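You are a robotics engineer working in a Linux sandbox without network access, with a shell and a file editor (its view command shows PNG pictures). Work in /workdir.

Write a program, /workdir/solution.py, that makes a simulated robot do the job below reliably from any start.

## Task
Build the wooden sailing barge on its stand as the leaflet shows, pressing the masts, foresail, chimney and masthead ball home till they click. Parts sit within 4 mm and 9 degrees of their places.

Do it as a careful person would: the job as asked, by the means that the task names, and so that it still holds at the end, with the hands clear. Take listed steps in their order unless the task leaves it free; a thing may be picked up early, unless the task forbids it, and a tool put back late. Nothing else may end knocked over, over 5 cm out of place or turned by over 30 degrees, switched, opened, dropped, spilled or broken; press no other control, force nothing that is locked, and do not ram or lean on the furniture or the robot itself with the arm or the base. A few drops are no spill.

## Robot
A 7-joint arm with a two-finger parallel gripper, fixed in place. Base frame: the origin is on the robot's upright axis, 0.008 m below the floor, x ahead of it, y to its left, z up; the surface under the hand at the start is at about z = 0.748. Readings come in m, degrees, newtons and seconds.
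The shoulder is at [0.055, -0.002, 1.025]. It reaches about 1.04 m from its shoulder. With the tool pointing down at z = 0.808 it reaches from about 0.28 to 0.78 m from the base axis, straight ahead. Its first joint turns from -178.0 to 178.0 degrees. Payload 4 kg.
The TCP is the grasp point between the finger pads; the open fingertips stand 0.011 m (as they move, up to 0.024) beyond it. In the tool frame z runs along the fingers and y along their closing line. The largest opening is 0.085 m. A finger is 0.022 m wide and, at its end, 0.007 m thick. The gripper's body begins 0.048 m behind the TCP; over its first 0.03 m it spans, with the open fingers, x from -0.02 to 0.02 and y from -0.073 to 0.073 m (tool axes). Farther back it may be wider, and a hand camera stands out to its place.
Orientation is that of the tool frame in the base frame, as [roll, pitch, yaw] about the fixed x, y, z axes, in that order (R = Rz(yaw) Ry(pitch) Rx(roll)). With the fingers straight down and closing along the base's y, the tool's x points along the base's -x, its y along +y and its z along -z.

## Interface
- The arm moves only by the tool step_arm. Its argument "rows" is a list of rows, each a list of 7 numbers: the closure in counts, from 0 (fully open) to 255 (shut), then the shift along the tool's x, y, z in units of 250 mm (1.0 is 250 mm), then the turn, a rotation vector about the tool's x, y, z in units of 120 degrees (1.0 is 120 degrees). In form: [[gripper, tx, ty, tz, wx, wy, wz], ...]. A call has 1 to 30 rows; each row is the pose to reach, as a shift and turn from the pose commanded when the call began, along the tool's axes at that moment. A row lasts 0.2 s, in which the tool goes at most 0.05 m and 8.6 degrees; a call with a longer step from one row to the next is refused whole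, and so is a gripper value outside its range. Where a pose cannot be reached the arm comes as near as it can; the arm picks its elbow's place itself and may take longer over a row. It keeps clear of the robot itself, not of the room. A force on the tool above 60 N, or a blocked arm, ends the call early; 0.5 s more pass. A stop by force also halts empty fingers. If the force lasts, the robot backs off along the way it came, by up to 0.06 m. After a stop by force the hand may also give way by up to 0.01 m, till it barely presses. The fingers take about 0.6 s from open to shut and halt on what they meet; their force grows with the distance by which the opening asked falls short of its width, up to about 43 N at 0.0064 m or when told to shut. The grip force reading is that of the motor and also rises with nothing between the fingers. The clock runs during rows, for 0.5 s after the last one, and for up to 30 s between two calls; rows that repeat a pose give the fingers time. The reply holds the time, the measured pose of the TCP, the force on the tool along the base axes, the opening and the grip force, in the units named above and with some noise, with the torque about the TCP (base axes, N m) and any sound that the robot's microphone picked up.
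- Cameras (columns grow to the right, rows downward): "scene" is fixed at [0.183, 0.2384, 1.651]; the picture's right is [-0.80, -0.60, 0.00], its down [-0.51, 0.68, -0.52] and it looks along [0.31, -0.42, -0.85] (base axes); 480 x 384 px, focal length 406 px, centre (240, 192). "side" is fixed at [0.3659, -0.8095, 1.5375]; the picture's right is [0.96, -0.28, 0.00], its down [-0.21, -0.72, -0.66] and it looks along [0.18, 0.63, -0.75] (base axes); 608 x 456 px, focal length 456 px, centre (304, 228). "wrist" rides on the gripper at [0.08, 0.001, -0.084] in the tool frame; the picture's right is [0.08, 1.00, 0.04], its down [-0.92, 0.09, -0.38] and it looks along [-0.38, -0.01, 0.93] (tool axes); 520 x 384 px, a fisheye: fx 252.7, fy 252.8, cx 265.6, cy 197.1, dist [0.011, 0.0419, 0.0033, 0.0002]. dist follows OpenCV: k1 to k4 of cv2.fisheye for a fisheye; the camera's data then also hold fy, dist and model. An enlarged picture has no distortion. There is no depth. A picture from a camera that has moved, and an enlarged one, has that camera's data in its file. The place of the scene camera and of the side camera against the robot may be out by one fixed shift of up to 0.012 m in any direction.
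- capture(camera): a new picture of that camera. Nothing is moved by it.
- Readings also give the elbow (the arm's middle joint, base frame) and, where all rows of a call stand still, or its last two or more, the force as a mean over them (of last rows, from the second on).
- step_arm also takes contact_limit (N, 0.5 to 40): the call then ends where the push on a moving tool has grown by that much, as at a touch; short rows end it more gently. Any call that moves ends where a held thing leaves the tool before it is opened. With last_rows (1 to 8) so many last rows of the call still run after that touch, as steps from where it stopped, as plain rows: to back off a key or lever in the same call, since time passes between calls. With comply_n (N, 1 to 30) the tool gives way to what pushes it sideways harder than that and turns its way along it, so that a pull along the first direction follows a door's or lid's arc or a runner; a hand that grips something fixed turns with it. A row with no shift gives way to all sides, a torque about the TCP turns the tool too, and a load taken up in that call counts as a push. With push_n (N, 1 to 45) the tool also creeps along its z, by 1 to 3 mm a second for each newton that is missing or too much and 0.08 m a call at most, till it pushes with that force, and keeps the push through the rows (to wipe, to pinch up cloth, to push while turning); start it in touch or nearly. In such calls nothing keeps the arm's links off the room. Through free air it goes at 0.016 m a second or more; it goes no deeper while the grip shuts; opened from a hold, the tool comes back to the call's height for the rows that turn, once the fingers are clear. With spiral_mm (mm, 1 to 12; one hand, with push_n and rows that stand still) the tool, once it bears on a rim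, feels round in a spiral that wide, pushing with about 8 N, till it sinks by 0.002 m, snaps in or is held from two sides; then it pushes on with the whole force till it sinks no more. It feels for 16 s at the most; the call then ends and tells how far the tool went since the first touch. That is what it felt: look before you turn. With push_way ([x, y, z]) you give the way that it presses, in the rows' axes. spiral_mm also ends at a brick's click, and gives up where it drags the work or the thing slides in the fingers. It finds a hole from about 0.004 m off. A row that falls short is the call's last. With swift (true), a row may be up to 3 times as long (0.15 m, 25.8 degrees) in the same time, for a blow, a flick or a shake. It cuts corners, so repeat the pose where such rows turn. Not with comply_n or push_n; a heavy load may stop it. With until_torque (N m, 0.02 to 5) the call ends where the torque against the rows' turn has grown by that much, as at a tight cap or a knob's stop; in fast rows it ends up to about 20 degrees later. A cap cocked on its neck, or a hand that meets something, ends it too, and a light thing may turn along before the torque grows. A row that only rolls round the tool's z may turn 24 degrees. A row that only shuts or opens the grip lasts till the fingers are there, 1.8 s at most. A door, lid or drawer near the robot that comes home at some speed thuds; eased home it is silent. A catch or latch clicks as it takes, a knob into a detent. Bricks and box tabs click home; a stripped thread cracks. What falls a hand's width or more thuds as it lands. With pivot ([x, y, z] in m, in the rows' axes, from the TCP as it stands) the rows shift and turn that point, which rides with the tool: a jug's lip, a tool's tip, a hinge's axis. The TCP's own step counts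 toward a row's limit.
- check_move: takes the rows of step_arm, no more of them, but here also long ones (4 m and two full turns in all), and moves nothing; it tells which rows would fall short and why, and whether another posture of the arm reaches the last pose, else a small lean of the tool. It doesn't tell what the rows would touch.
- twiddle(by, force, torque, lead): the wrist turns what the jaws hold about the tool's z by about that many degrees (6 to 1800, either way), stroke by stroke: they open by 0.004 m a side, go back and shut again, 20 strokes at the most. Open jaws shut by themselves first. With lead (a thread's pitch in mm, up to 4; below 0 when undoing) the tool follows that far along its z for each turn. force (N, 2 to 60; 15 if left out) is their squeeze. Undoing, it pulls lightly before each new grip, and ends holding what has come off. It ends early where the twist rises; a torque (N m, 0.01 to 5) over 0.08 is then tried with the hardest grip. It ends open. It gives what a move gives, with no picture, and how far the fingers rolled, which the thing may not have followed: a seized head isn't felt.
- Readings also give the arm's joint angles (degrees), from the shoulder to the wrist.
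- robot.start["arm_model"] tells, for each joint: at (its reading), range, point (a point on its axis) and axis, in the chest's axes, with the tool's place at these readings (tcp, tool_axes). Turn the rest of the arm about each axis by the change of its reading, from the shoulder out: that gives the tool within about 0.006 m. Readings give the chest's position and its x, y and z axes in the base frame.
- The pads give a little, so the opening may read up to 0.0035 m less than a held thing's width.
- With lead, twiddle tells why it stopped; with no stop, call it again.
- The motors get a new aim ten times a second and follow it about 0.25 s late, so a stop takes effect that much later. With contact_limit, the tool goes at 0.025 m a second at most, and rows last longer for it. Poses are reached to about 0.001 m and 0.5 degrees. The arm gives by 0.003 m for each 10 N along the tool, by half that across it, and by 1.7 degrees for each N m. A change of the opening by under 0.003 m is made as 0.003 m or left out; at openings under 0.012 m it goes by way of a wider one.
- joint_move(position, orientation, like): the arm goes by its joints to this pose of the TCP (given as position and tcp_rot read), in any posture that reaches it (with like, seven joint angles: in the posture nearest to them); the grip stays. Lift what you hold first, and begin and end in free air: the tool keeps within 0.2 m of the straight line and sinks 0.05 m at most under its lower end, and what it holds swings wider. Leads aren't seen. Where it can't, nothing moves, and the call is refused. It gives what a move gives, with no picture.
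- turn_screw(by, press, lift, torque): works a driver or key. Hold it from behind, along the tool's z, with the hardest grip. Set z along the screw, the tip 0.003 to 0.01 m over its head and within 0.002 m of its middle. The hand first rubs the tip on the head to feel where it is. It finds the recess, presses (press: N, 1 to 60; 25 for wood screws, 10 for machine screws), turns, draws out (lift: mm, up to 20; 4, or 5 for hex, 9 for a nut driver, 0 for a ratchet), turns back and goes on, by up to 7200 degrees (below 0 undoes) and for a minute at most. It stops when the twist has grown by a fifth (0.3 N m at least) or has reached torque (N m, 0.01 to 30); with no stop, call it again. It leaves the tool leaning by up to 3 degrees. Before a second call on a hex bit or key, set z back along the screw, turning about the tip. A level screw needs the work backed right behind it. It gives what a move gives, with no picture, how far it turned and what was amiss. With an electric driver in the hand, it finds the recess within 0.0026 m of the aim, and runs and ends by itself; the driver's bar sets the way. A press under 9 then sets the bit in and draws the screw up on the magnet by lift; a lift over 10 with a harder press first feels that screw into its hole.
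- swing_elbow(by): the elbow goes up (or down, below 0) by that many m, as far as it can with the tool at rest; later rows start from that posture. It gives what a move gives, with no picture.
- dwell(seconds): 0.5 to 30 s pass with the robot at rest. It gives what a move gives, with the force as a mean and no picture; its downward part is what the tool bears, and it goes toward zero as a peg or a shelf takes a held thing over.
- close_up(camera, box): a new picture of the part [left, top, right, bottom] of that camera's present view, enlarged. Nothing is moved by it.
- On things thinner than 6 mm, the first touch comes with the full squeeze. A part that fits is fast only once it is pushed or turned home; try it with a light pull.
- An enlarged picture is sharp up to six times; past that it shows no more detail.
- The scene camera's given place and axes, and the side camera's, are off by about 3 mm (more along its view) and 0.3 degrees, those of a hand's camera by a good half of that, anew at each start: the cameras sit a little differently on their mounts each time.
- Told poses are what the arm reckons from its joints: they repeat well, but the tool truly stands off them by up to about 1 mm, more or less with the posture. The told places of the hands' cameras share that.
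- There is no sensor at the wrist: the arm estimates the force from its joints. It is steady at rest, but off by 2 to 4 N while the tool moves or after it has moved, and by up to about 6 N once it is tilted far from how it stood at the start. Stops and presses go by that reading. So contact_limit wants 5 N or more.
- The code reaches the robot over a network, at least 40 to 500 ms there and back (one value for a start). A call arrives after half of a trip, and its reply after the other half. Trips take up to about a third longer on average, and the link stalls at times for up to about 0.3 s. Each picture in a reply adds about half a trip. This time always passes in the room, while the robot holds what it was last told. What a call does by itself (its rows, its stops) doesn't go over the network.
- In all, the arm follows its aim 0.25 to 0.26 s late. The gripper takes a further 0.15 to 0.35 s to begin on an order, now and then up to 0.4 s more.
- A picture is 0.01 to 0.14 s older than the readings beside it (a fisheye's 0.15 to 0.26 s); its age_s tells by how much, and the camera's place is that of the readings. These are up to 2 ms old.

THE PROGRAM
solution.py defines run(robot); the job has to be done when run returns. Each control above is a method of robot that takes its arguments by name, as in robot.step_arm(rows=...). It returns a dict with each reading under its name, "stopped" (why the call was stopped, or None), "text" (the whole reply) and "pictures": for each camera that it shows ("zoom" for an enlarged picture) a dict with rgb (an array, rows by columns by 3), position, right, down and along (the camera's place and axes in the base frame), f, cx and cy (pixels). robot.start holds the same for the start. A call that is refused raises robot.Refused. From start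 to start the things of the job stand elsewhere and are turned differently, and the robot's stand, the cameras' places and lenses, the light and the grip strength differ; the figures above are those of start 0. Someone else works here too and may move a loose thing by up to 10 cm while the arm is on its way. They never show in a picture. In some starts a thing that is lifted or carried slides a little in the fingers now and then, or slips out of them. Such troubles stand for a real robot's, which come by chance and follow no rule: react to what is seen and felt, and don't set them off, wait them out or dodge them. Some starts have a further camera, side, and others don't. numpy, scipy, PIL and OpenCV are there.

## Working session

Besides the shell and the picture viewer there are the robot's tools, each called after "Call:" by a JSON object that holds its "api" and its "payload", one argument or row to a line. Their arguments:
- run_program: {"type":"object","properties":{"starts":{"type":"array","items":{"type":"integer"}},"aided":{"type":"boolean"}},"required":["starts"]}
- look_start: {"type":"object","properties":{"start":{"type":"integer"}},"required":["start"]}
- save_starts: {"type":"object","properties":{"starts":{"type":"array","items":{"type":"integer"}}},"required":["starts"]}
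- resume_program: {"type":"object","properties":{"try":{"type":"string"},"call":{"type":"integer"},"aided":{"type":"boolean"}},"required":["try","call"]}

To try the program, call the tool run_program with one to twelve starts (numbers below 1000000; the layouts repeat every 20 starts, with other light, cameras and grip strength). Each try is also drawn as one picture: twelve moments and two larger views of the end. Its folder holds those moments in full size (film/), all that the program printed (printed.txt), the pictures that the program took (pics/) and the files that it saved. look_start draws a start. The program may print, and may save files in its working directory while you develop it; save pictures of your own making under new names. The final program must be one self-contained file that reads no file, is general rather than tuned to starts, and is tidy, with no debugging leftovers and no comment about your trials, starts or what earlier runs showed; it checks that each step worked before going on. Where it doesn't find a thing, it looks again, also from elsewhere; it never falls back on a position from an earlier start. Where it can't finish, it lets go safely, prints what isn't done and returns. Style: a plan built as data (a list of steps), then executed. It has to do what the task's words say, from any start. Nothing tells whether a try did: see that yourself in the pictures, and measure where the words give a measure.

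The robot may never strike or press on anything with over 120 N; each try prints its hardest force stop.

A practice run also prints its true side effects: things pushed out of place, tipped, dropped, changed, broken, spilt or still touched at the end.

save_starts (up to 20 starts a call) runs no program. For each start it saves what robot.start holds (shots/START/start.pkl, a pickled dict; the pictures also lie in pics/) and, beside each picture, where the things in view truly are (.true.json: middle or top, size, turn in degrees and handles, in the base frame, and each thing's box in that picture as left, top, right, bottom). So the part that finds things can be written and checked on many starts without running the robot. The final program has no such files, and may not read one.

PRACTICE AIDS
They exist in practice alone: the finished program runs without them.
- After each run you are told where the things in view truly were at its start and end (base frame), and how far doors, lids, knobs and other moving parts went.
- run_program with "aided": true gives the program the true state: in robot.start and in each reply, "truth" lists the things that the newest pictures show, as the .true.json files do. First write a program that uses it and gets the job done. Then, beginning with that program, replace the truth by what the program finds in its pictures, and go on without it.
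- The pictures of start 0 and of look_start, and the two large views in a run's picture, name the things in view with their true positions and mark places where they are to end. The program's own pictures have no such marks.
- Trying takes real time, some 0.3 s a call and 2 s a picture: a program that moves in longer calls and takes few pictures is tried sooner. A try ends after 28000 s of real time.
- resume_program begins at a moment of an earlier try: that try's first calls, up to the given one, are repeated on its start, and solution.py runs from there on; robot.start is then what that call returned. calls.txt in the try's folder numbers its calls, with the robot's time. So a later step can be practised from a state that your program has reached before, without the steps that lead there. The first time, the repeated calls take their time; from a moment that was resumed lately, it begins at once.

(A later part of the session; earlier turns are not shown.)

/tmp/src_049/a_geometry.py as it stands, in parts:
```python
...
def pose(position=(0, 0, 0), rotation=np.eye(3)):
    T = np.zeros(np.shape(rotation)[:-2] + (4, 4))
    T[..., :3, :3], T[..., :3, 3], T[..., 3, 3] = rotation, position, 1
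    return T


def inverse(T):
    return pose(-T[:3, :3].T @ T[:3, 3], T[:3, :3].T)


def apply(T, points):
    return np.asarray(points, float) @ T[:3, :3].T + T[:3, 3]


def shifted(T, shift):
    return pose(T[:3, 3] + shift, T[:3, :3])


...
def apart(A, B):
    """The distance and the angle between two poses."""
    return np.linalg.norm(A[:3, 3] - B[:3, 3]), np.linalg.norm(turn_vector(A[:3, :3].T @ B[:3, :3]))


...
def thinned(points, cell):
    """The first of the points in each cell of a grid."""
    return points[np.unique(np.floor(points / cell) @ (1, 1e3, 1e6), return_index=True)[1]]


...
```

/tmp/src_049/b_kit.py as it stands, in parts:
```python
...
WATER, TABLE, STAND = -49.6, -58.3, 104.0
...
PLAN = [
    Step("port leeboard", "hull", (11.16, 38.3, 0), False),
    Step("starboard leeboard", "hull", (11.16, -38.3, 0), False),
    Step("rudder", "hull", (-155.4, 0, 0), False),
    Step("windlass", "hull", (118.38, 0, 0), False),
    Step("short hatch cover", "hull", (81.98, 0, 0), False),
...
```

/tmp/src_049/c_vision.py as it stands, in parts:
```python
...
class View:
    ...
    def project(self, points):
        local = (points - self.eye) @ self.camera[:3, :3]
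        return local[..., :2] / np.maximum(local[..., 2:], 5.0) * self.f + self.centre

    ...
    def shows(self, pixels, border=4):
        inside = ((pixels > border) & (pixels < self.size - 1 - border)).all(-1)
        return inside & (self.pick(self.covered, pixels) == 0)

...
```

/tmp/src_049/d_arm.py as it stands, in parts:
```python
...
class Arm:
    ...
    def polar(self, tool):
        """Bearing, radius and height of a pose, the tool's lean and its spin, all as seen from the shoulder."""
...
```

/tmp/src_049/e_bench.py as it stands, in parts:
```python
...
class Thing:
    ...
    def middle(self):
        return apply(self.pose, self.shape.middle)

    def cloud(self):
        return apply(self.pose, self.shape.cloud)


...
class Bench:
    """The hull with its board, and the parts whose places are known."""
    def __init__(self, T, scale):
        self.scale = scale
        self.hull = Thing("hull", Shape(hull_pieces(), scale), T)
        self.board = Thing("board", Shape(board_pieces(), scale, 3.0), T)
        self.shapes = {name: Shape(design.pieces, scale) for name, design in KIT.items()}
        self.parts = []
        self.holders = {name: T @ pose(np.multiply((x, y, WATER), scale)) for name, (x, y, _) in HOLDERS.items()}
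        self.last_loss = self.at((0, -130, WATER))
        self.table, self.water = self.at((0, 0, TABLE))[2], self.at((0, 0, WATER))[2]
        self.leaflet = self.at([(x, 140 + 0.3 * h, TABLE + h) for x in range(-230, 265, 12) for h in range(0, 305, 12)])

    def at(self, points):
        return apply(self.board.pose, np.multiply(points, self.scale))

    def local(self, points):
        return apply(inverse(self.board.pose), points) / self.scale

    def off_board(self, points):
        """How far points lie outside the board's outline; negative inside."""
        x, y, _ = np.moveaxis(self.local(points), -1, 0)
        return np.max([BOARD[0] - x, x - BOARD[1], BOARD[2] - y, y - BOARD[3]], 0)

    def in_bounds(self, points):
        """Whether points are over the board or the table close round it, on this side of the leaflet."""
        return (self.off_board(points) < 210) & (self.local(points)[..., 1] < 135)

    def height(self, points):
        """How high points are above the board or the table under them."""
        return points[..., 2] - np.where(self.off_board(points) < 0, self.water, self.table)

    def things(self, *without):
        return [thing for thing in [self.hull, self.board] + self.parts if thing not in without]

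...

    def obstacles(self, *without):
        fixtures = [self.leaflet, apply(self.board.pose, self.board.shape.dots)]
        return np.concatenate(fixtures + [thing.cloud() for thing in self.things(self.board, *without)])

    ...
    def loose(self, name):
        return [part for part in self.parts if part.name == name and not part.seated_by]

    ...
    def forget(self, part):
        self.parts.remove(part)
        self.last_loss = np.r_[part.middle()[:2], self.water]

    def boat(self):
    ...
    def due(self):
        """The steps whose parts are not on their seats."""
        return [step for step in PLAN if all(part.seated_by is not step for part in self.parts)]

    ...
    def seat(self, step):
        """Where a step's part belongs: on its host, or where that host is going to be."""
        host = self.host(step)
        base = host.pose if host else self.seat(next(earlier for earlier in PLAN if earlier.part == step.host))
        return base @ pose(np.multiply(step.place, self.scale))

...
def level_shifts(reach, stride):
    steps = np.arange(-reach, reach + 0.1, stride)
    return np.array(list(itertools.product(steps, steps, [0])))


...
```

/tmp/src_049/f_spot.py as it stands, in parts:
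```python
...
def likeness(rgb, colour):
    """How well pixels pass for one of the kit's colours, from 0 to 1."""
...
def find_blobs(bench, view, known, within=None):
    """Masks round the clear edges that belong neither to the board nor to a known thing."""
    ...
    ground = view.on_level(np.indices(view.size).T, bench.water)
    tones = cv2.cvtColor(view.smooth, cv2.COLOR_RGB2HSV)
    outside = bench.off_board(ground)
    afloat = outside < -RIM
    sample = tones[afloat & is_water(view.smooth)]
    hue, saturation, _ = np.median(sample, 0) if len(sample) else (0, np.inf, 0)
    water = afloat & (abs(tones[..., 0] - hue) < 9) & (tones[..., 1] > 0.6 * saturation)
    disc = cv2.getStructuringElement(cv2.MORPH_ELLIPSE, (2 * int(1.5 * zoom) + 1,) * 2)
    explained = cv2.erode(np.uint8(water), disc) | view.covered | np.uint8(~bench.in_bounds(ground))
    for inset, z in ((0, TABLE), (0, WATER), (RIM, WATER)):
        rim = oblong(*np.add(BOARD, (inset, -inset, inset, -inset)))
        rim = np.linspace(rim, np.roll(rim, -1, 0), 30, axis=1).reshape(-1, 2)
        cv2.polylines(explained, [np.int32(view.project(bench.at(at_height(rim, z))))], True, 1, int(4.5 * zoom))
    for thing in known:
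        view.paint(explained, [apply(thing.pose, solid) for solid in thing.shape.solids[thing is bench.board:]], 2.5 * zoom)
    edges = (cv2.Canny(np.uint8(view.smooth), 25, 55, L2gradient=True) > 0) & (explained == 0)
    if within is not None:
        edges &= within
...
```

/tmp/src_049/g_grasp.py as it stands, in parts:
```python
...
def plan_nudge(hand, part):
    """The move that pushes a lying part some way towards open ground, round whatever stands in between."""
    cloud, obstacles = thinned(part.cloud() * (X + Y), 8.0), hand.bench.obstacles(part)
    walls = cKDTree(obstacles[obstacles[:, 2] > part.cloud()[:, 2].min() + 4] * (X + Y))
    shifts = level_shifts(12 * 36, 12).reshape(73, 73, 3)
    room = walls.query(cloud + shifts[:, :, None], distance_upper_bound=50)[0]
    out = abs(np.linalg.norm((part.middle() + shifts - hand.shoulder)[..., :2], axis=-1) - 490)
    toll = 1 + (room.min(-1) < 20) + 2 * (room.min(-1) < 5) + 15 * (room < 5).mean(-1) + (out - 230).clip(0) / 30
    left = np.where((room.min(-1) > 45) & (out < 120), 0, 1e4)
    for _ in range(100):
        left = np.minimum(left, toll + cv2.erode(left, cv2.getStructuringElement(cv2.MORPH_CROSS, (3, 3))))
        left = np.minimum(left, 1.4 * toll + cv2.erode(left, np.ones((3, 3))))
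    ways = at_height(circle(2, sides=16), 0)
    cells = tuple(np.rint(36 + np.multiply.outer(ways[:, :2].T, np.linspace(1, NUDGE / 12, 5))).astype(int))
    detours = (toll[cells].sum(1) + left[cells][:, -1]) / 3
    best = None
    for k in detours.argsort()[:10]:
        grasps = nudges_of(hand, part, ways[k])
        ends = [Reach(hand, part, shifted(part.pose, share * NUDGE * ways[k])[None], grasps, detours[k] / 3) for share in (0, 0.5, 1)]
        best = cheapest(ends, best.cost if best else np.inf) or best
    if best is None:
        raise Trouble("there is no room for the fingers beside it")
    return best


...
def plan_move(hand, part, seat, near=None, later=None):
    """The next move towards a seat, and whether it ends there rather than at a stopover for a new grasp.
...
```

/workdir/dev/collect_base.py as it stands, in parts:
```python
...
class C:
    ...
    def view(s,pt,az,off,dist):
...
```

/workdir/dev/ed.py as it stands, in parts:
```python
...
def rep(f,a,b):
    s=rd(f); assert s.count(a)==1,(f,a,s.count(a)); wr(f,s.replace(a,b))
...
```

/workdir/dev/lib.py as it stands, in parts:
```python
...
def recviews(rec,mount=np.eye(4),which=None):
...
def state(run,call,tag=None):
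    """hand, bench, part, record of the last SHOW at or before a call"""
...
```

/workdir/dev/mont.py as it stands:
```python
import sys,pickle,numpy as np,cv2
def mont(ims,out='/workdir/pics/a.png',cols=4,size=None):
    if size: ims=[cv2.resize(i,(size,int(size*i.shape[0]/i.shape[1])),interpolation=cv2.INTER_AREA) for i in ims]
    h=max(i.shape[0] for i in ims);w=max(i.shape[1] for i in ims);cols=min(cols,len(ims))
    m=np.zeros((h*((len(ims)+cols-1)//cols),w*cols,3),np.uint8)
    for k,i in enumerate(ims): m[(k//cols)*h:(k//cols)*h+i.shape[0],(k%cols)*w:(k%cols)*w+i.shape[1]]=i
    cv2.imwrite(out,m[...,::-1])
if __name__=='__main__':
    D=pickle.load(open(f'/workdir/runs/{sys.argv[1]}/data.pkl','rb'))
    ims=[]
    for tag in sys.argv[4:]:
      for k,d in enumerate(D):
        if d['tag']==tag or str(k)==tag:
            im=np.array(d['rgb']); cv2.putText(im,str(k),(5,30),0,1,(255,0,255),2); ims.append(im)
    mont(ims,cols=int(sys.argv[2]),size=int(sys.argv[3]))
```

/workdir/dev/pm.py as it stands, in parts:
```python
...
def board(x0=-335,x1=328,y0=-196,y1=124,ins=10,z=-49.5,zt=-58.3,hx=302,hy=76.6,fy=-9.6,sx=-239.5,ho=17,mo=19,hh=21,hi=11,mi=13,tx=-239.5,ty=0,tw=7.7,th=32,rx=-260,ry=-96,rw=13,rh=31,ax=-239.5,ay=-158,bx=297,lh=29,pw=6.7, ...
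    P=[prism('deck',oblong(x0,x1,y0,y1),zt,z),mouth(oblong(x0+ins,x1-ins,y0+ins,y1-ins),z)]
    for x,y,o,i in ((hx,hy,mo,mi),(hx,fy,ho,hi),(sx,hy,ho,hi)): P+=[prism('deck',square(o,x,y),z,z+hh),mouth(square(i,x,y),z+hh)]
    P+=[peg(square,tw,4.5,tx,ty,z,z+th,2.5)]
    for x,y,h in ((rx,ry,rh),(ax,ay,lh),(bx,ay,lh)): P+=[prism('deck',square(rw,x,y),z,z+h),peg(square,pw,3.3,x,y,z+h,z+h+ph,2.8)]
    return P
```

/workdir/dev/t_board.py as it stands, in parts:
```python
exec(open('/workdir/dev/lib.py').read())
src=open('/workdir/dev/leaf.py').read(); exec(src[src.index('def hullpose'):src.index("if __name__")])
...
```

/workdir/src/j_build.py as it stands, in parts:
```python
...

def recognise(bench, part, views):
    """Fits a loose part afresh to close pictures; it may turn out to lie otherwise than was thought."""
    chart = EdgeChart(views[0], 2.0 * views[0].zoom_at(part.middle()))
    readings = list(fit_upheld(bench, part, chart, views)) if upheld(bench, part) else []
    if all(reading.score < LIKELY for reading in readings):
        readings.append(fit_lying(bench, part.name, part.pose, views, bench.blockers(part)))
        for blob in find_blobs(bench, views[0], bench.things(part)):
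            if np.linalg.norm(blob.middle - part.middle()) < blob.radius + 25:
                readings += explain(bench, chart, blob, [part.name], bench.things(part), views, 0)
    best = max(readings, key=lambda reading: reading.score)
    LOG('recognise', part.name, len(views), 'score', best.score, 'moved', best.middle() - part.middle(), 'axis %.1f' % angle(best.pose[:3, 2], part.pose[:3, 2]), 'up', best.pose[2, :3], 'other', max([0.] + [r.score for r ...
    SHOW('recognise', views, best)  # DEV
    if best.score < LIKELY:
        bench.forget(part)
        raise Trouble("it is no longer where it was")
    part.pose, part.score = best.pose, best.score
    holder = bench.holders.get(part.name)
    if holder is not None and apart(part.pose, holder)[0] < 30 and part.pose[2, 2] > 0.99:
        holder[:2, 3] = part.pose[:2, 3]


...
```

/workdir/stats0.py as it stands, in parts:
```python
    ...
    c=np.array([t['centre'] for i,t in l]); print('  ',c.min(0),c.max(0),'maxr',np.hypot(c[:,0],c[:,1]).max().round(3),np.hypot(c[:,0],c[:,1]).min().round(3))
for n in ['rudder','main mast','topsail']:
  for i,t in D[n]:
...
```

```bash
cd /workdir && cat src/h_hand.py src/d_arm.py
```

```text
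# ---------------------------------------------------------------- getting about and looking

class Hand(Arm):
    """The arm with its camera, moving clear of what is on the bench."""

    def __init__(self, robot):
        super().__init__(robot)
        self.camera = inverse(self.tool) @ camera_pose(robot.start["pictures"]["wrist"])
        self.mount, self.scene_mount = np.eye(4), None
        self.bench = None
        self.held, self.hold, self.taken, self.width = None, None, None, 0.0

    def follow(self, poses, **options):
        """Also keeps track of the held part, and notices when it is gone without having clicked home."""
        arrived, part = super().follow(poses, **options), self.held
        if part:
            part.pose = self.tool @ self.hold
            if self.opening < min(3.0, 0.35 * self.width) and not self.clicked:
                self.held = None
                self.bench.forget(part)
                raise Trouble("it slipped out of the fingers")
        return arrived

    def pinch(self):
        """The point between the fingers' ends."""
        return apply(self.tool, (0, 0, fingertip(self.width) - 6))

    def room(self, tool, points):
        room = self.bench.room(tool, self.boxes(self.opening), points)
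        return min(room, self.bench.room(tool @ self.hold, self.held.shape.boxes, points)) if self.held else room

    def leg(self, a, b, stride=42.0):
        """Poses from one polar pose to another, close enough together for a row each."""
        step = b - a
        way = np.linalg.norm([np.radians(step[0]) * max(a[1], b[1]), step[1], step[2]])
        swing = abs(step[0]) + np.linalg.norm(step[3:]) * 1.1
        return self.from_polar(np.linspace(a, b, int(max(way, swing * 5.2) / stride) + 2))

    def route(self, goal):
        """A low path to the goal that stays in reach and clear of everything, or None."""
        points = self.bench.obstacles(self.held)
        ends = self.polar(self.aim), self.polar(goal)
        needs = [self.room(T, points) - 0.7 for T in (self.aim, goal)]
        ways = sorted(itertools.product((0, 25, 55, 90, 140, 200, 270), (0, 25, 70, 180), (1, 0.5, 0)),
                      key=lambda way: way[0] + 0.7 * way[1] + 150 * (1 - way[2]))

        def passable(a, b, need):
            poses = self.leg(a, b, 14.0)
            stuck = np.isinf(self.strain(poses, SLACK + 2, self.cocked))
            return (not stuck[stuck.argmin() if a is ends[0] else 0:].any()
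                    and all(self.room(T, points) > need for T in poses[1:]))

        for margin, (rise, draw_in, lean) in itertools.product((10.0, 4.0), ways):
            top = max(ends[0][2], ends[1][2]) + rise
            a, b = (np.r_[end[0], end[1] + np.clip(480 - end[1], -draw_in, draw_in), top, end[3:5] * lean, end[5]] for end in ends)
            if (passable(ends[0], a, min(margin, needs[0])) and passable(b, ends[1], min(margin, needs[1]))
                    and passable(a, b, margin if rise else min(margin, max(5.0, min(needs))))):
                return np.concatenate([self.leg(p, q)[1:] for p, q in ((ends[0], a), (a, b), (b, ends[1]))])
        return None

    def cock_wrist(self, goal, cocked):
        """A hand that lies level, pointing outwards, needs the wrist cocked back; that is changed high over the boat."""
        if cocked and not self.cocked:
            self.travel(self.rest())
            self.jump(shifted(goal, (self.bench.table + 450 - goal[2, 3]) * Z), True)
        elif self.cocked and not cocked:
            self.move(shifted(self.aim, (self.bench.table + 450 - self.aim[2, 3]) * Z))
            self.jump(self.rest())

    def travel(self, goal):
        drooping, cocked = (self.strain(goal, SLACK, way) for way in (False, True))
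        for _ in range(3):
            if self.flipped():
                self.unwind()
            if apart(goal, self.aim)[1] > 15:
                self.cock_wrist(goal, bool(cocked + COCKING_COST < drooping))
            self.raise_elbow()
            path = self.route(goal)
            if path is None:
                break
            if self.follow(path):
                return
            struck = self.stopped or np.linalg.norm(self.force) > 10
            self.unwind()
            if struck:
                break
        raise Trouble("there is no clear way for the arm")

    def rest(self):
        """An easy pose high over the table, on the arm's present bearing."""
        bearing, *_, spin = self.polar(self.aim)
        return self.from_polar([bearing, 400, self.bench.table + 300, 0, 0, np.clip(spin, -90, 90)])[0]

    def unwind(self):
        """Rises into free air and brings the elbow back up; a wrist that has flipped is turned back while nearly straight."""
        high = self.rest()
        self.cock_wrist(high, False)
        self.move(shifted(self.aim, np.clip(high[2, 3] - 20 - self.aim[2, 3], 0, 80) * Z))
        self.move(pose(high[:3, 3], self.aim[:3, :3]))
        if self.flipped():
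            bearing, *_, spin = self.polar(self.aim)
            straight, unspun = self.from_polar([(bearing, 620, self.bench.table + 440, 0, -55, way) for way in (spin, 0)])
            self.move(straight)
            self.jump(unspun)
        self.jump(high)

    def close_up(self, camera, place, point, half):
        """An enlarged picture of a camera at a place, showing half mm to each side of a point."""
        lens, local = self.robot.start["pictures"][camera], apply(inverse(place), point)
        flat = (local[:2] + half * np.array([(-1, 0), (1, 0), (0, -1), (0, 1)])) / local[2]
        if camera == "wrist":
            flat = cv2.fisheye.distortPoints(flat[None], np.eye(3), np.array(lens["dist"], float))[0]
        pixels, size = flat * lens["f"] + (lens["cx"], lens["cy"]), np.array(np.shape(lens["rgb"])[1::-1])
        box = np.r_[pixels.min(0).clip(0, size - 30), pixels.max(0).clip(30, size)]
        return self.robot.close_up(camera=camera, box=box.tolist())["pictures"]["zoom"]

    def watch(self, point, half):
        """An enlarged picture of the fixed camera, whose place is set right by the hull where that shows."""
        picture = self.close_up("scene", self.scene_mount @ camera_pose(self.robot.start["pictures"]["scene"]), point, half)
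        view, hull = View(picture, np.eye(4), self.scene_mount), self.bench.hull
        joints = np.array([self.shoulder, self.elbow, apply(self.tool, -WRIST_TO_TCP * Z)])[:, None]
        joints = joints + box_corners(np.full((1, 3, 2), (-45, 45)))
        view.paint(view.covered, [*np.hstack([joints[:2], joints[1:]]), *apply(self.tool, box_corners(self.boxes(self.opening)))], 2)
        T = fit_pose(hull.shape, hull.pose, [view], trust(0.5, 0.01), (2.0, 1.0), most=1500,
                     blockers=self.bench.blockers(hull, self.bench.board))
        LOG('watch', T[:3, 3] - hull.pose[:3, 3])  # DEV
        view.remount(hull.pose @ inverse(T) @ self.scene_mount)
        return view

    def zoom(self, point, half, patience=3):
        """An enlarged picture of the hand's camera, taken with the arm at rest."""
        picture = self.close_up("wrist", self.tool @ self.camera, point, half)
        before, self.tool = self.tool, camera_pose(picture) @ inverse(self.camera)
        if apart(before, self.tool)[0] > 0.6 and patience:
            return self.zoom(point, half, patience - 1)
        view = View(picture, self.tool, self.mount)
        view.paint(view.covered, apply(self.tool, box_corners(finger_boxes(self.opening))), 1 + view.f / 200)
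        return view

    def look(self, point, half, distance, sight=-Z, spin=None):
        """Brings the camera to look at a point, as nearly along the wished line of sight as the arm allows."""
        self.cock_wrist(self.aim, False)
        bearing = self.polar(pose(point, DOWNWARD))[0]
        spin = self.polar(self.aim)[5] if spin is None else spin
        turns = np.array(list(itertools.product([bearing], [0], [0], (-25, 0, 25), range(-60, 21, 10), spin + np.arange(-120, 121, 30))))
        options = []
        for slant, farther in itertools.product((-5, 10, 20), (0, 70, 160)):
            tools = self.from_polar(turns)
            ray = turn(Y, -slant) @ Z
            tools[:, :3, 3] = point - tools[:, :3, :3] @ (self.camera[:3, 3] + (distance + farther) * ray)
            costs = self.strain(tools) + angle(tools[:, :3, :3] @ ray, sight) / 15 + abs(turns[:, 5] - spin) / 90
            options += zip(costs + farther / 50 + (slant < 0), tools)
        points = self.bench.obstacles(self.held)
        for cost, tool in sorted(options, key=lambda option: option[0])[:600]:
            if np.isfinite(cost) and self.room(tool, points) > 12 and self.route(tool) is not None:
                self.travel(tool)
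                return self.zoom(point, half)
        raise Trouble("the camera cannot get there")


# ---------------------------------------------------------------- the arm and the hand

UPPER_ARM, FOREARM, WRIST_TO_TCP = 420.8, 314.3, 309.5
FULL_OPENING = 85.2
SLACK, COCKING_COST = 8.0, 4.0
DOWNWARD = turn(X, 180)


class Trouble(Exception):
    """A step did not work out as intended."""


class Cramped(Trouble):
    """No grasp has room."""


class Lost(Trouble):
    """A step cannot be done however often it is tried."""


def ramp(value, start, end):
    """Nothing up to start, rising to one at end, and infinite beyond."""
    share = (value - start) / (end - start)
    return np.where(share > 1, np.inf, np.maximum(share, 0) ** 2)


def fingertip(opening):
    """How far the fingertips stand beyond the TCP."""
    return np.sqrt(57.5 ** 2 - (opening / 2 - 5.7) ** 2) - 32.8


def finger_boxes(opening):
    half, tip = opening / 2, fingertip(opening)
    boxes = np.array([(-11, 11, half, half + 7.5, tip - 38, tip), (-8, 8, half, half + 14, tip - 45, tip - 4),
                      (-20, 20, min(half + 2, 8), half + 32, -60, tip - 38)]).reshape(-1, 3, 2)
    return np.concatenate([boxes, np.sort(boxes * [[1], [-1], [1]])])


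def box_corners(boxes):
    return np.stack([boxes[:, range(3), ends] for ends in itertools.product((0, 1), repeat=3)], 1)


class Arm:
    """Moves the tool, and knows which poses suit the arm and how much room the hand takes."""

    def __init__(self, robot):
        self.robot = robot
        self.clicked, self.cocked = False, False
        self.note(robot.start)
        self.aim, self.rests = self.tool, 1
        self.closure = 0.0
        self.shoulder = (np.array(robot.start["chest position"]) + robot.start["arm_model"]["point"][0] * (X + Y)) * 1000
        x, y, z = apply(inverse(self.tool), np.array(robot.start["pictures"]["wrist"]["position"]) * 1000)
        self.body = np.array([(-22, 22, -75, 75, -95, -46), (-41, 41, -48, 48, -145, -62), (-52, 52, -52, 52, -350, -138),
                              (35, 96, -50, 50, -176, -128), (-63, -35, -18, 18, -125, -75),
                              (35, x + 26, y - 21, y + 21, -128, z + 13)]).reshape(-1, 3, 2)

    def note(self, reply):
        self.tool = pose(np.array(reply["position"]) * 1000,
                         Rotation.from_euler("xyz", reply["tcp_rot"], degrees=True).as_matrix())
        self.opening, self.force = reply["opening"] * 1000, np.array(reply["force"])
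        self.joints, self.elbow = np.array(reply["joint angles"]), np.array(reply["elbow"]) * 1000
        self.stopped, heard = bool(reply.get("stopped")), str(reply.get("heard"))
        self.clicked = "snap" in heard or "click" in heard or (self.clicked and "pop" not in heard)

    def boxes(self, opening):
        return np.concatenate([finger_boxes(opening), self.body])

    def joints_for(self, tools, cocked):
        """The joint angles for one or more tool poses, with the elbow up and the wrist drooping or cocked back."""
        def twist(a, b, axis):
            return np.arctan2((np.cross(a, b) * axis).sum(-1), (a * b).sum(-1))

        ahead = tools[..., :3, 2]
        x, y, z = np.moveaxis(tools[..., :3, 3] - WRIST_TO_TCP * ahead - self.shoulder, -1, 0)
        bearing, out = np.arctan2(y, x), np.hypot(x, y)
        bend = np.arccos(np.clip((out ** 2 + z ** 2 - UPPER_ARM ** 2 - FOREARM ** 2) / (2 * UPPER_ARM * FOREARM), -1, 1))
        stoop = np.arctan2(out, z) - np.arctan2(FOREARM * np.sin(bend), UPPER_ARM + FOREARM * np.cos(bend))
        outward = np.stack([np.cos(bearing), np.sin(bearing), 0 * x], -1)
        forearm = np.sin(stoop + bend)[..., None] * outward + np.cos(stoop + bend)[..., None] * Z
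        hinge = unit(np.cross(forearm, ahead)) * (-1 if cocked else 1)
        return np.degrees(np.stack([bearing, stoop, 0 * x, bend, twist(np.cross(Z, outward), hinge, -forearm),
                                    twist(forearm, ahead, hinge), twist(hinge, -tools[..., :3, 1], -ahead)], -1))

    def strain(self, tools, slack=0.0, cocked=False):
        """Zero for easy poses, growing towards the arm's limits, and infinite beyond; slack widens the limits."""
        _, stoop, _, bend, *wrist = np.moveaxis(self.joints_for(tools, cocked), -1, 0)
        swivel, flex, roll = np.abs(wrist)
        ranges = [(bend, 50, 20), (bend, 118, 133 + 3 * cocked), (stoop + bend, 170, 190 + 8 * cocked), (swivel, 90, 135),
                  (flex, 32, 14), (flex, 96, 110), (roll, 115, 155)]
        return 1.5 * sum(ramp(value, easy, limit + slack * np.sign(limit - easy)) for value, easy, limit in ranges)

    def polar(self, tool):
        """Bearing, radius and height of a pose, the tool's lean and its spin, all as seen from the shoulder."""
        x, y, _ = tool[:3, 3] - self.shoulder
        bearing = np.degrees(np.arctan2(y, x))
        rotation = turn(Z, -bearing) @ tool[:3, :3]
        lean = turn_onto(-Z, rotation[:, 2])
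        front = lean.T @ rotation[:, 0]
        spin = np.degrees(np.arctan2(front[1], front[0]))
        spin += 360 * np.round((self.joints_for(tool, self.cocked)[6] - spin) / 360)
        return np.r_[bearing, np.hypot(x, y), tool[2, 3], turn_vector(lean)[:2], spin]

    def from_polar(self, values):
        bearing, radius, height, roll, pitch, spin = np.atleast_2d(values).T
        swing = Rotation.from_rotvec(bearing[:, None] * Z, degrees=True)
        lean = Rotation.from_rotvec(np.c_[roll, pitch, 0 * roll], degrees=True)
        return pose(swing.apply(np.c_[radius, 0 * radius, height]) + self.shoulder * (X + Y),
                    (swing * lean * Rotation.from_rotvec(spin[:, None] * Z, degrees=True)).as_matrix() @ DOWNWARD)

    def follow(self, poses, **options):
        """Takes the tool through the poses, one a row, and lets it settle; tells whether it got to the last."""
        poses = list(poses) + [poses[-1]] * 2
        for rows in np.array_split(poses, (len(poses) - 1) // 30 + 1):
            steps = inverse(self.aim) @ rows
            reply = self.robot.step_arm(rows=[np.r_[self.closure, T[:3, 3] / 250, turn_vector(T[:3, :3]) / 120].tolist()
                                              for T in steps], **options)
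            self.note(reply)
            self.aim = self.aim @ steps[-1]
            shift, swing = apart(self.aim, self.tool)
            if reply["stopped"] or shift > 6 or swing > 3 or "push_n" in options:
                self.aim, self.rests = self.tool, 0
                return False
            self.rests += 1
            self.aim = between(self.aim, self.tool, max(1 / self.rests, 0.25 if shift < 1.3 else 1))
        return True

    def move(self, goal, stride=25.0, **options):
        shift, swing = apart(self.aim, goal)
        count = int(max(shift / stride, swing / 7.5)) + 1
        return self.follow([between(self.aim, goal, (k + 1) / count) for k in range(count)], **options)

    def touch_down(self, goal, near):
        """Goes gently towards a pose, a little more firmly after each touch; tells whether it came that near."""
        for limit in (6, 9, 12):
            self.move(goal, 3.0, contact_limit=limit)
            if apart(self.tool, goal)[0] < near:
                return True
        return False

    def press(self, forces, floor, foot=None, **options):
        """Pushes straight down with one force after another, till it clicks, sinks to a floor or tips; eases off.

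        Under load the arm bends aside, which jams a peg: so the tool is steered back and stirred a little,
        or rocked about the peg's foot where that is given.
        """
        way, origin, unloaded, steered = (-Z @ self.aim[:3, :3]).tolist(), self.tool[:3, 3], self.force, np.zeros(3)
        if foot is None:
            sways = [pose(shift) for shift in at_height(circle(2.0, sides=10), 0)]
        else:
            roll = min(2.0, 180 / (self.tool - foot)[2, 3])
            sways = [foot @ turned_about(inverse(foot), 8 * Z, turn(X, roll * np.sin(phase)) @ turn(Z, 4 * np.sin(2 * phase)))
                     for phase in np.arange(20) * np.pi / 10]
        for count, force in enumerate(forces):
            tipping = np.linalg.norm(steered) > 11 or (foot is None and np.linalg.norm((self.force - unloaded)[:2]) > 7)
            if self.clicked or self.tool[2, 3] < floor or tipping or (count and self.stopped):
                break
            back = (origin - self.tool[:3, 3]).clip(-3, 3) * (X + Y)
            rows = np.array([pose(), pose(), *(sways if count else []), pose()]) @ shifted(self.aim, back)
            self.follow(rows, push_n=force, push_way=way, **options)
            origin, steered = origin if count else self.tool[:3, 3], steered + back
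        self.follow([shifted(self.aim, -share * steered) for share in (0.3, 0.5, 0.6, 0.6, 0.6, 0.6)], push_n=4, push_way=way)
        aside = (self.force - unloaded) * (X + Y)
        if np.linalg.norm(aside) > 4:
            self.follow([shifted(self.aim, 0.5 * aside)], push_n=4, push_way=way)

    def flipped(self):
        """Whether the wrist has bent the other way unasked."""
        return self.joints[5] < -25 and not self.cocked

    def raise_elbow(self):
        if abs(self.joints[2]) > 30:
            self.note(self.robot.swing_elbow(by=0.3))
            self.aim, self.rests = self.tool, 1

    def jump(self, goal, cocked=False):
        """Goes by the joints, ending with the elbow up."""
        self.note(self.robot.joint_move(position=(goal[:3, 3] / 1000).tolist(), like=self.joints_for(goal, cocked).tolist(),
                                        orientation=Rotation.from_matrix(goal[:3, :3]).as_euler("xyz", degrees=True).tolist()))
        self.aim, self.rests, self.cocked = self.tool, 1, cocked

    def set_fingers(self, opening):
        closure = float(np.clip((FULL_OPENING - opening) / FULL_OPENING * 255, 0, 255))
        if closure != self.closure:
            self.closure = closure
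            self.follow([self.aim])
```

```bash
cd /workdir && python3 - <<'E'
exec(open('/workdir/dev/ed.py').read())
rep('e_bench.py','''        self.leaflet = self.at([(x, 140 + 0.3 * h, TABLE + h) for x in range(-230, 265, 12) for h in range(0, 305, 12)])
''','')
rep('e_bench.py','''        """Whether points are over the board or the table close round it, on this side of the leaflet."""
        return (self.off_board(points) < 210) & (self.local(points)[..., 1] < 135)
''','''        """Whether points are over the board or the table close round it; a lost part may have rolled up to the leaflet."""
        return (self.off_board(points) < 210) & (self.local(points)[..., 1] < (175 if self.losses else 135))
''')
rep('e_bench.py','''    def obstacles(self, *without):
        fixtures = [self.leaflet, apply''','''    def leaflet(self):
        """Points on the leaflet, which leans back from behind the board and from behind any part that lies there."""
        rear = max(self.local(apply(thing.pose, thing.shape.corners))[:, 1].max() for thing in self.things())
        x, rise = np.mgrid[-230:265:12, 0:300:12].reshape(2, -1)
        return self.at(np.c_[x, np.clip(rear, 140, 170) + 0.4 * rise, TABLE + rise])

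    def obstacles(self, *without):
        fixtures = [self.leaflet(), apply''')
rep('e_bench.py','''        self.last_loss = self.at((0, -130, WATER))
''','''        self.last_loss, self.losses = self.at((0, -130, WATER)), 0
''')
rep('e_bench.py','''        self.last_loss = np.r_[part.middle()[:2], self.water]
''','''        self.last_loss, self.losses = np.r_[part.middle()[:2], self.water], self.losses + 1
''')
rep('f_spot.py','''    explained = cv2.erode(np.uint8(water), disc) | view.covered | np.uint8(~bench.in_bounds(ground))
''','''    paper = (bench.local(ground)[..., 1] > 140) & (likeness(view.smooth, "white") > 0.5)
    explained = cv2.erode(np.uint8(water), disc) | cv2.dilate(np.uint8(paper), disc, iterations=2)
    explained |= view.covered | np.uint8(~bench.in_bounds(ground))
''')
E
cat > /tmp/t163.py <<'E'
exec(open('/workdir/dev/lib.py').read())
h,b,p,S,rec=state('049_start163',621,'recognise')
for t in b.parts:
    t.seated_by=None
steps=list(PLAN)
for t in b.parts:
    if t.seated:
        pass
for s in PLAN:
    c=[t for t in b.parts if t.seated and t.name==s.part and not t.seated_by]
    if c: min(c,key=lambda t:apart(t.pose,b.seat(s))[0]).seated_by=s
step=b.due()[0]; print(step)
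t=time.time()
try:
    m,f=plan_move(h,p,b.seat(step)); print(m.cost,f,h.polar(m.start@m.grasp).round(),m.width,m.opening)
except Trouble as e:
    print(e)
    m=plan_nudge(h,p); print(m.cost,h.polar(m.start@m.grasp).round(),(inverse(b.board.pose)@(m.goal-m.start))[:3,3])
print(time.time()-t)
b.forget(p)
V=recviews(rec,h.mount,range(465,505)); ims=[]
for n,v in V.items():
    if not v.shows(v.project(b.at([(x,150,TABLE) for x in range(-200,220,20)]))).any(): continue
    im=v.rgb.copy()
    for bl in find_blobs(b,v,b.things()):
        cs,_=cv2.findContours(np.uint8(bl.mask),0,1); cv2.drawContours(im,cs,-1,(255,0,255),2)
    cv2.putText(im,str(n),(4,26),0,.9,(255,255,0),2); ims.append(im)
mont(ims[:12],cols=4,size=330)
E
python3 /tmp/t163.py
```

```text
Step(part='chimney', host='deck cabin', place=(0, 0, 20.42), clicks=True)
there is no room to grasp itTraceback (most recent call last):
  File "/tmp/t163.py", line 15, in <module>
    m,f=plan_move(h,p,b.seat(step)); print(m.cost,f,h.polar(m.start@m.grasp).round(),m.width,m.opening)
        ~~~~~~~~~^^^^^^^^^^^^^^^^^^
  File "/workdir/src/g_grasp.py", line 268, in plan_move
    raise Cramped("there is no room to grasp it")
Cramped: there is no room to grasp it

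During handling of the above exception, another exception occurred:

Traceback (most recent call last):
  File "/tmp/t163.py", line 18, in <module>
    m=plan_nudge(h,p); print(m.cost,h.polar(m.start@m.grasp).round(),(inverse(b.board.pose)@(m.goal-m.start))[:3,3])
  File "/workdir/src/g_grasp.py", line 107, in plan_nudge
    raise Trouble("there is no room for the fingers beside it")
Trouble: there is no room for the fingers beside it
```

View /workdir/pics/a.png

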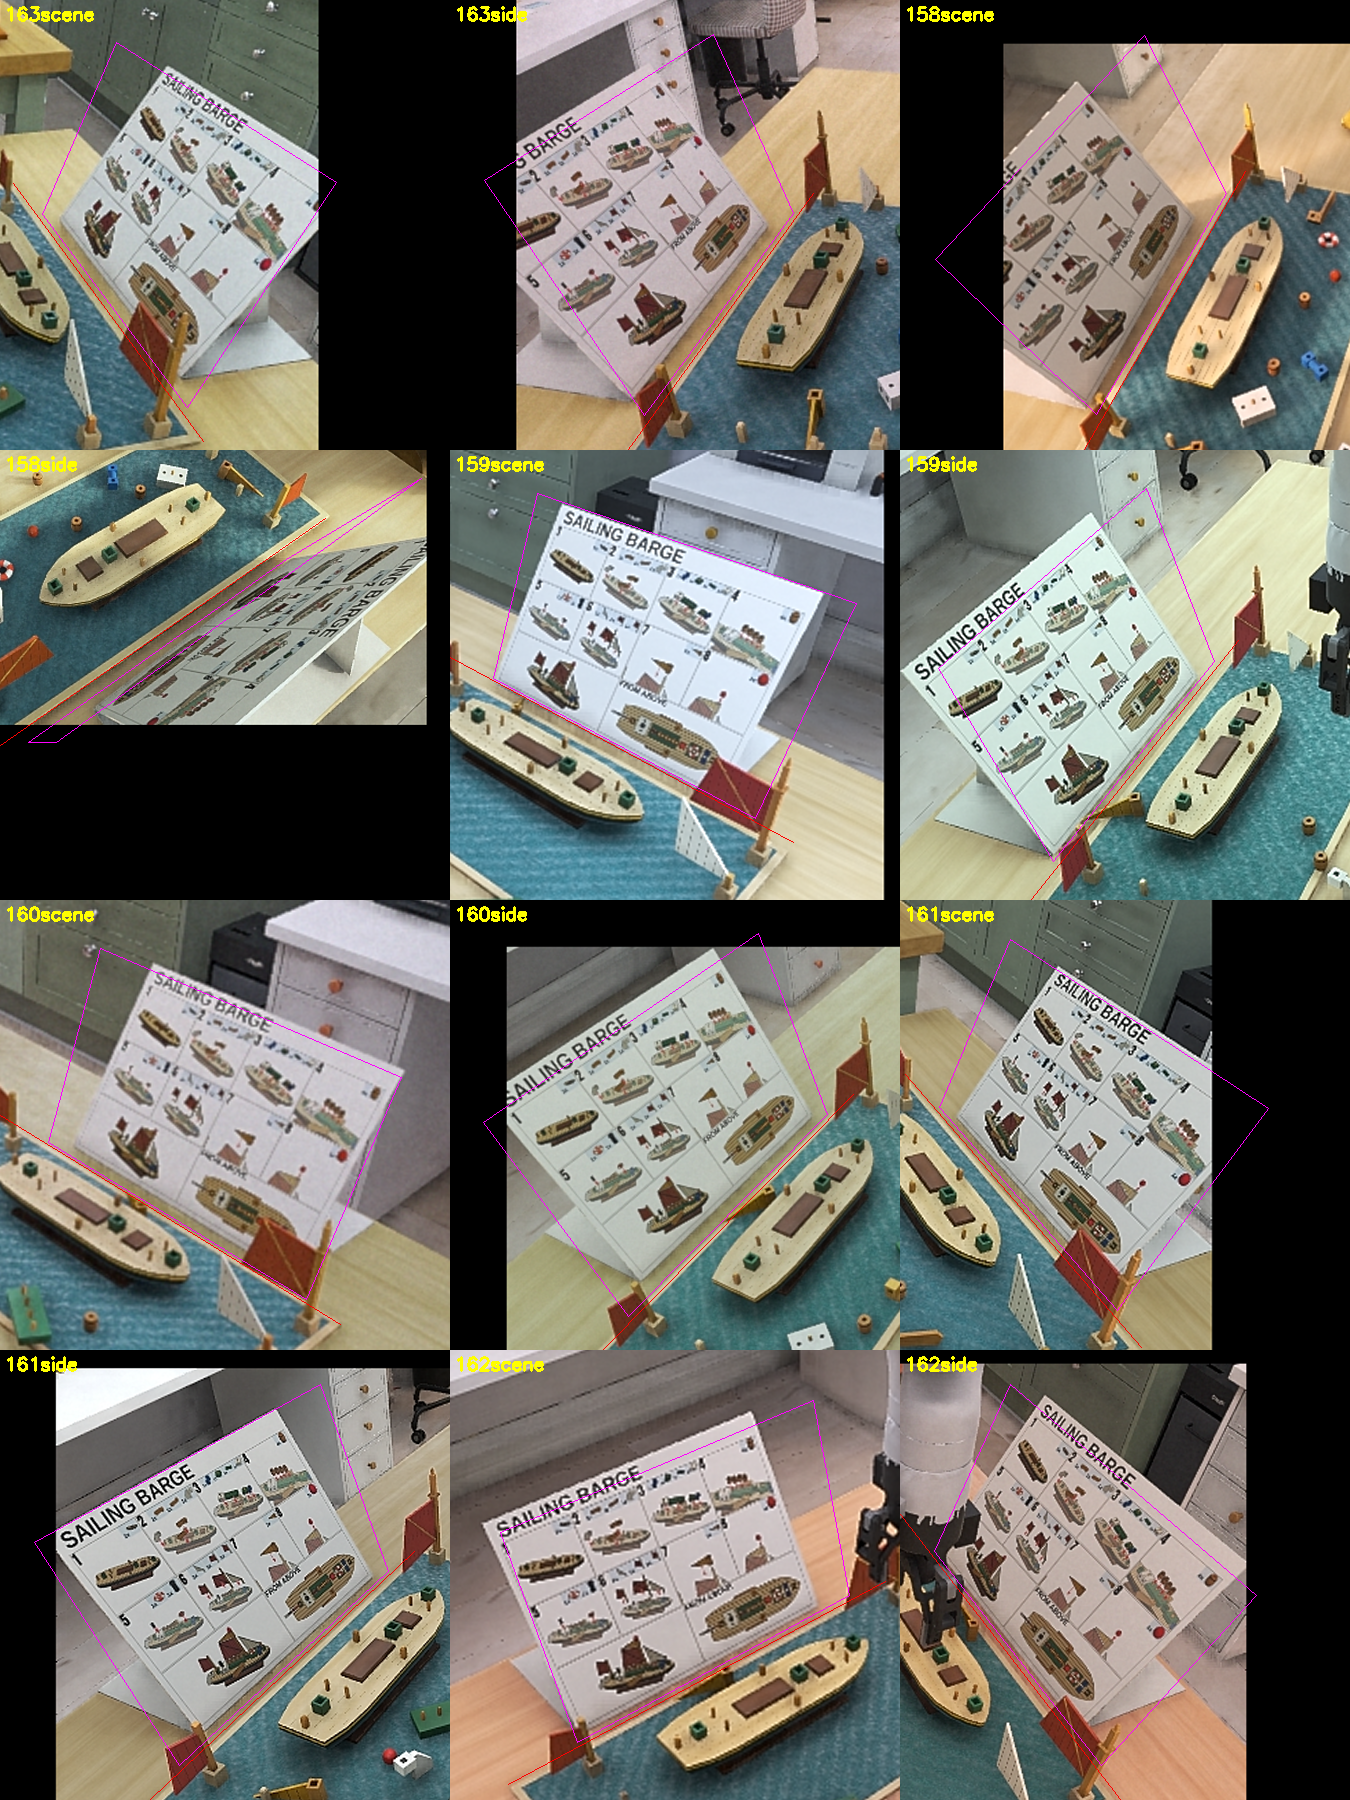

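```bash
cd /workdir && cat > /tmp/t163.py <<'E'
exec(open('/workdir/dev/lib.py').read())
h,b,p,S,rec=state('049_start163',621,'recognise')
for s in PLAN:
    c=[t for t in b.parts if t.seated and t.name==s.part and not t.seated_by]
    if c: min(c,key=lambda t:apart(t.pose,b.seat(s))[0]).seated_by=s
step=b.due()[0]
def go(tag):
    try:
        m,f=plan_move(h,p,b.seat(step)); print(tag,round(m.cost,1),f,h.polar(m.start@m.grasp).round(),m.width,m.opening)
    except Trouble as e:
        try: m=plan_nudge(h,p); print(tag,'nudge',m.cost,h.polar(m.start@m.grasp).round(),(inverse(b.board.pose)@(m.goal-m.start))[:3,3])
        except Trouble as e: print(tag,e)
P=p.pose; new=Bench.leaflet
old=lambda self:self.at([(x, 140 + 0.3 * h, TABLE + h) for x in range(-230, 265, 12) for h in range(0, 305, 12)])
for dx in(0,-30,-60,-120,-200,-300):
    p.pose=shifted(P,dx*b.board.pose[:3,0])
    for nm,f in(('old',old),('new',new)):
        Bench.leaflet=f; go('%s %d'%(nm,dx))
p.pose=P
mm=b.loose('main mast')[0]; b.parts.remove(mm); go('no mast'); b.parts.append(mm)
b.forget(p)
V=recviews(rec,h.mount,range(465,505)); ims=[]
for n,v in V.items():
    if not v.shows(v.project(b.at([(x,150,TABLE) for x in range(-200,220,20)]))).any(): continue
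    im=v.rgb.copy()
    for bl in find_blobs(b,v,b.things()):
        cs,_=cv2.findContours(np.uint8(bl.mask),0,1); cv2.drawContours(im,cs,-1,(255,0,255),2)
    cv2.putText(im,str(n),(4,26),0,.9,(255,255,0),2); ims.append(im)
mont(ims[:12],cols=4,size=330)
E
time python3 /tmp/t163.py
```

```text
old 0 there is no room for the fingers beside it
new 0 there is no room for the fingers beside it
old -30 there is no room for the fingers beside it
new -30 nudge 48.09644682989192 [-12. 821. 790.  -0. -20.  57.] [-35.86 -34.84  -0.01]
old -60 there is no room for the fingers beside it
new -60 nudge 39.117443452539696 [ -9. 812. 789.  -0. -20. -13.] [-19.8  -45.91   0.04]
old -120 there is no room for the fingers beside it
new -120 6.5 True [ -6. 800. 776.  14. -22.  33.] 16.13406427772013 22.13406427772013
old -200 there is no room for the fingers beside it
new -200 nudge 45.12393563407355 [ -0. 801. 791. -21. -26.   5.] [49.99 -0.73  0.09]
old -300 there is no room for the fingers beside it
new -300 6.1 True [  7. 801. 773.   9. -25.  20.] 16.13406427772013 22.13406427772013
no mast nudge 38.5040150306972 [-14. 825. 791.  -0. -20.  -9.] [-19.8  -45.91   0.04]
real	2m25.382s
user	2m18.802s
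sys	0m6.519s
```

View /workdir/pics/a.png

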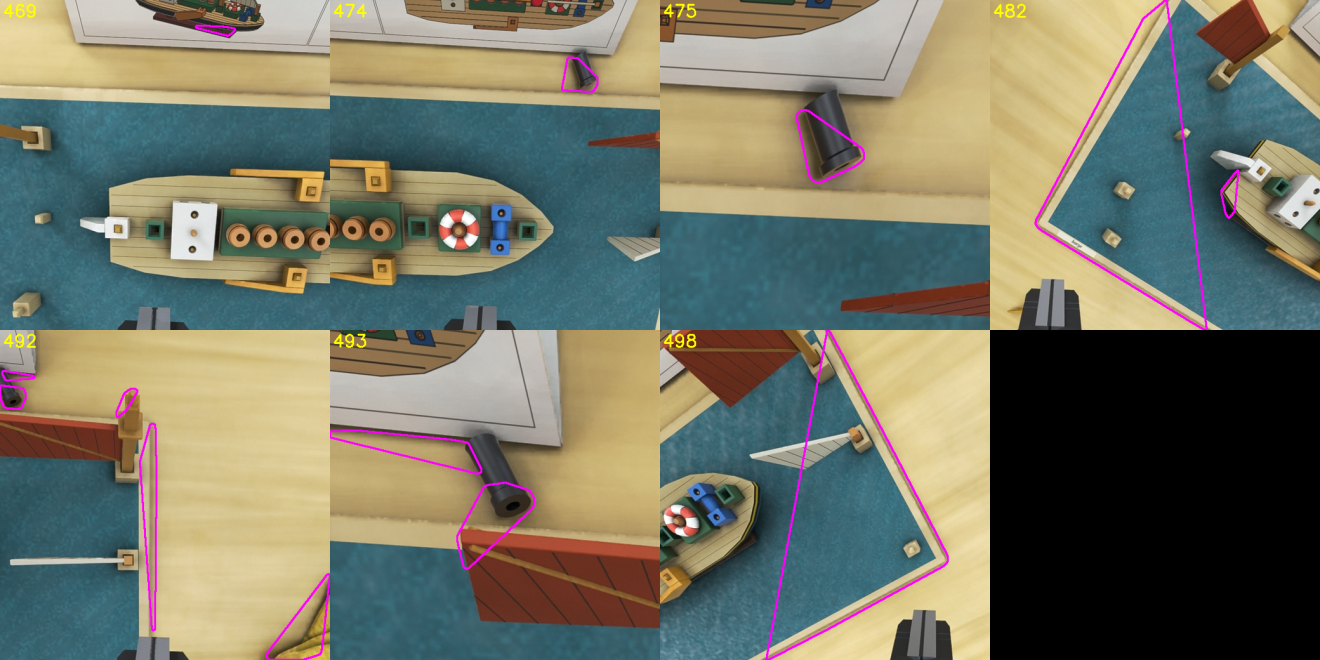

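```bash
cd /workdir && python3 - <<'E'
exec(open('/workdir/dev/ed.py').read())
rep('f_spot.py','''(likeness(view.smooth, "white") > 0.5)''','''(tones[..., 1] < 0.25) & (tones[..., 2] > 125)''')
rep('g_grasp.py','''    cloud, obstacles = thinned(part.cloud() * (X + Y), 8.0), hand.bench.obstacles(part)
    walls = cKDTree(obstacles[obstacles[:, 2] > part.cloud()[:, 2].min() + 4] * (X + Y))
    shifts = level_shifts(12 * 36, 12).reshape(73, 73, 3)
    room = walls.query(cloud + shifts[:, :, None], distance_upper_bound=50)[0]
''','''    level, obstacles = part.cloud()[:, 2].min() + 4, hand.bench.obstacles(part)
    walls = cKDTree(obstacles[obstacles[:, 2] > level] * (X + Y))
    shifts = level_shifts(12 * 36, 12).reshape(73, 73, 3)
    clouds = thinned(part.cloud() * (X + Y), 8.0) + shifts[:, :, None]
    room = np.where(hand.bench.height(clouds + level * Z) < 0, 0, walls.query(clouds, distance_upper_bound=50)[0])
''')
E
sed -i "s/for nm,f in(('old',old),('new',new)):/for nm,f in(('new',new),):/" /tmp/t163.py; time python3 /tmp/t163.py
```

```text
new 0 there is no room for the fingers beside it
new -30 nudge 103.55625653027761 [ -12.  824.  790.   -0.  -20. -146.] [-46.47 -18.46  -0.05]
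new -60 nudge 70.03906261532148 [-10. 817. 791. -21. -26. 105.] [49.99 -0.73  0.09]
new -120 6.5 True [ -6. 800. 776.  14. -22.  33.] 16.13406427772013 22.13406427772013
new -200 nudge 88.99545098285161 [ -0. 801. 791. -21. -26.   5.] [49.99 -0.73  0.09]
new -300 6.1 True [  7. 801. 773.   9. -25.  20.] 16.13406427772013 22.13406427772013
no mast nudge 59.07519172613123 [-12. 820. 776.  20. -26.   7.] [49.99 -0.73  0.09]
real	1m4.283s
user	1m1.049s
sys	0m3.089s
```

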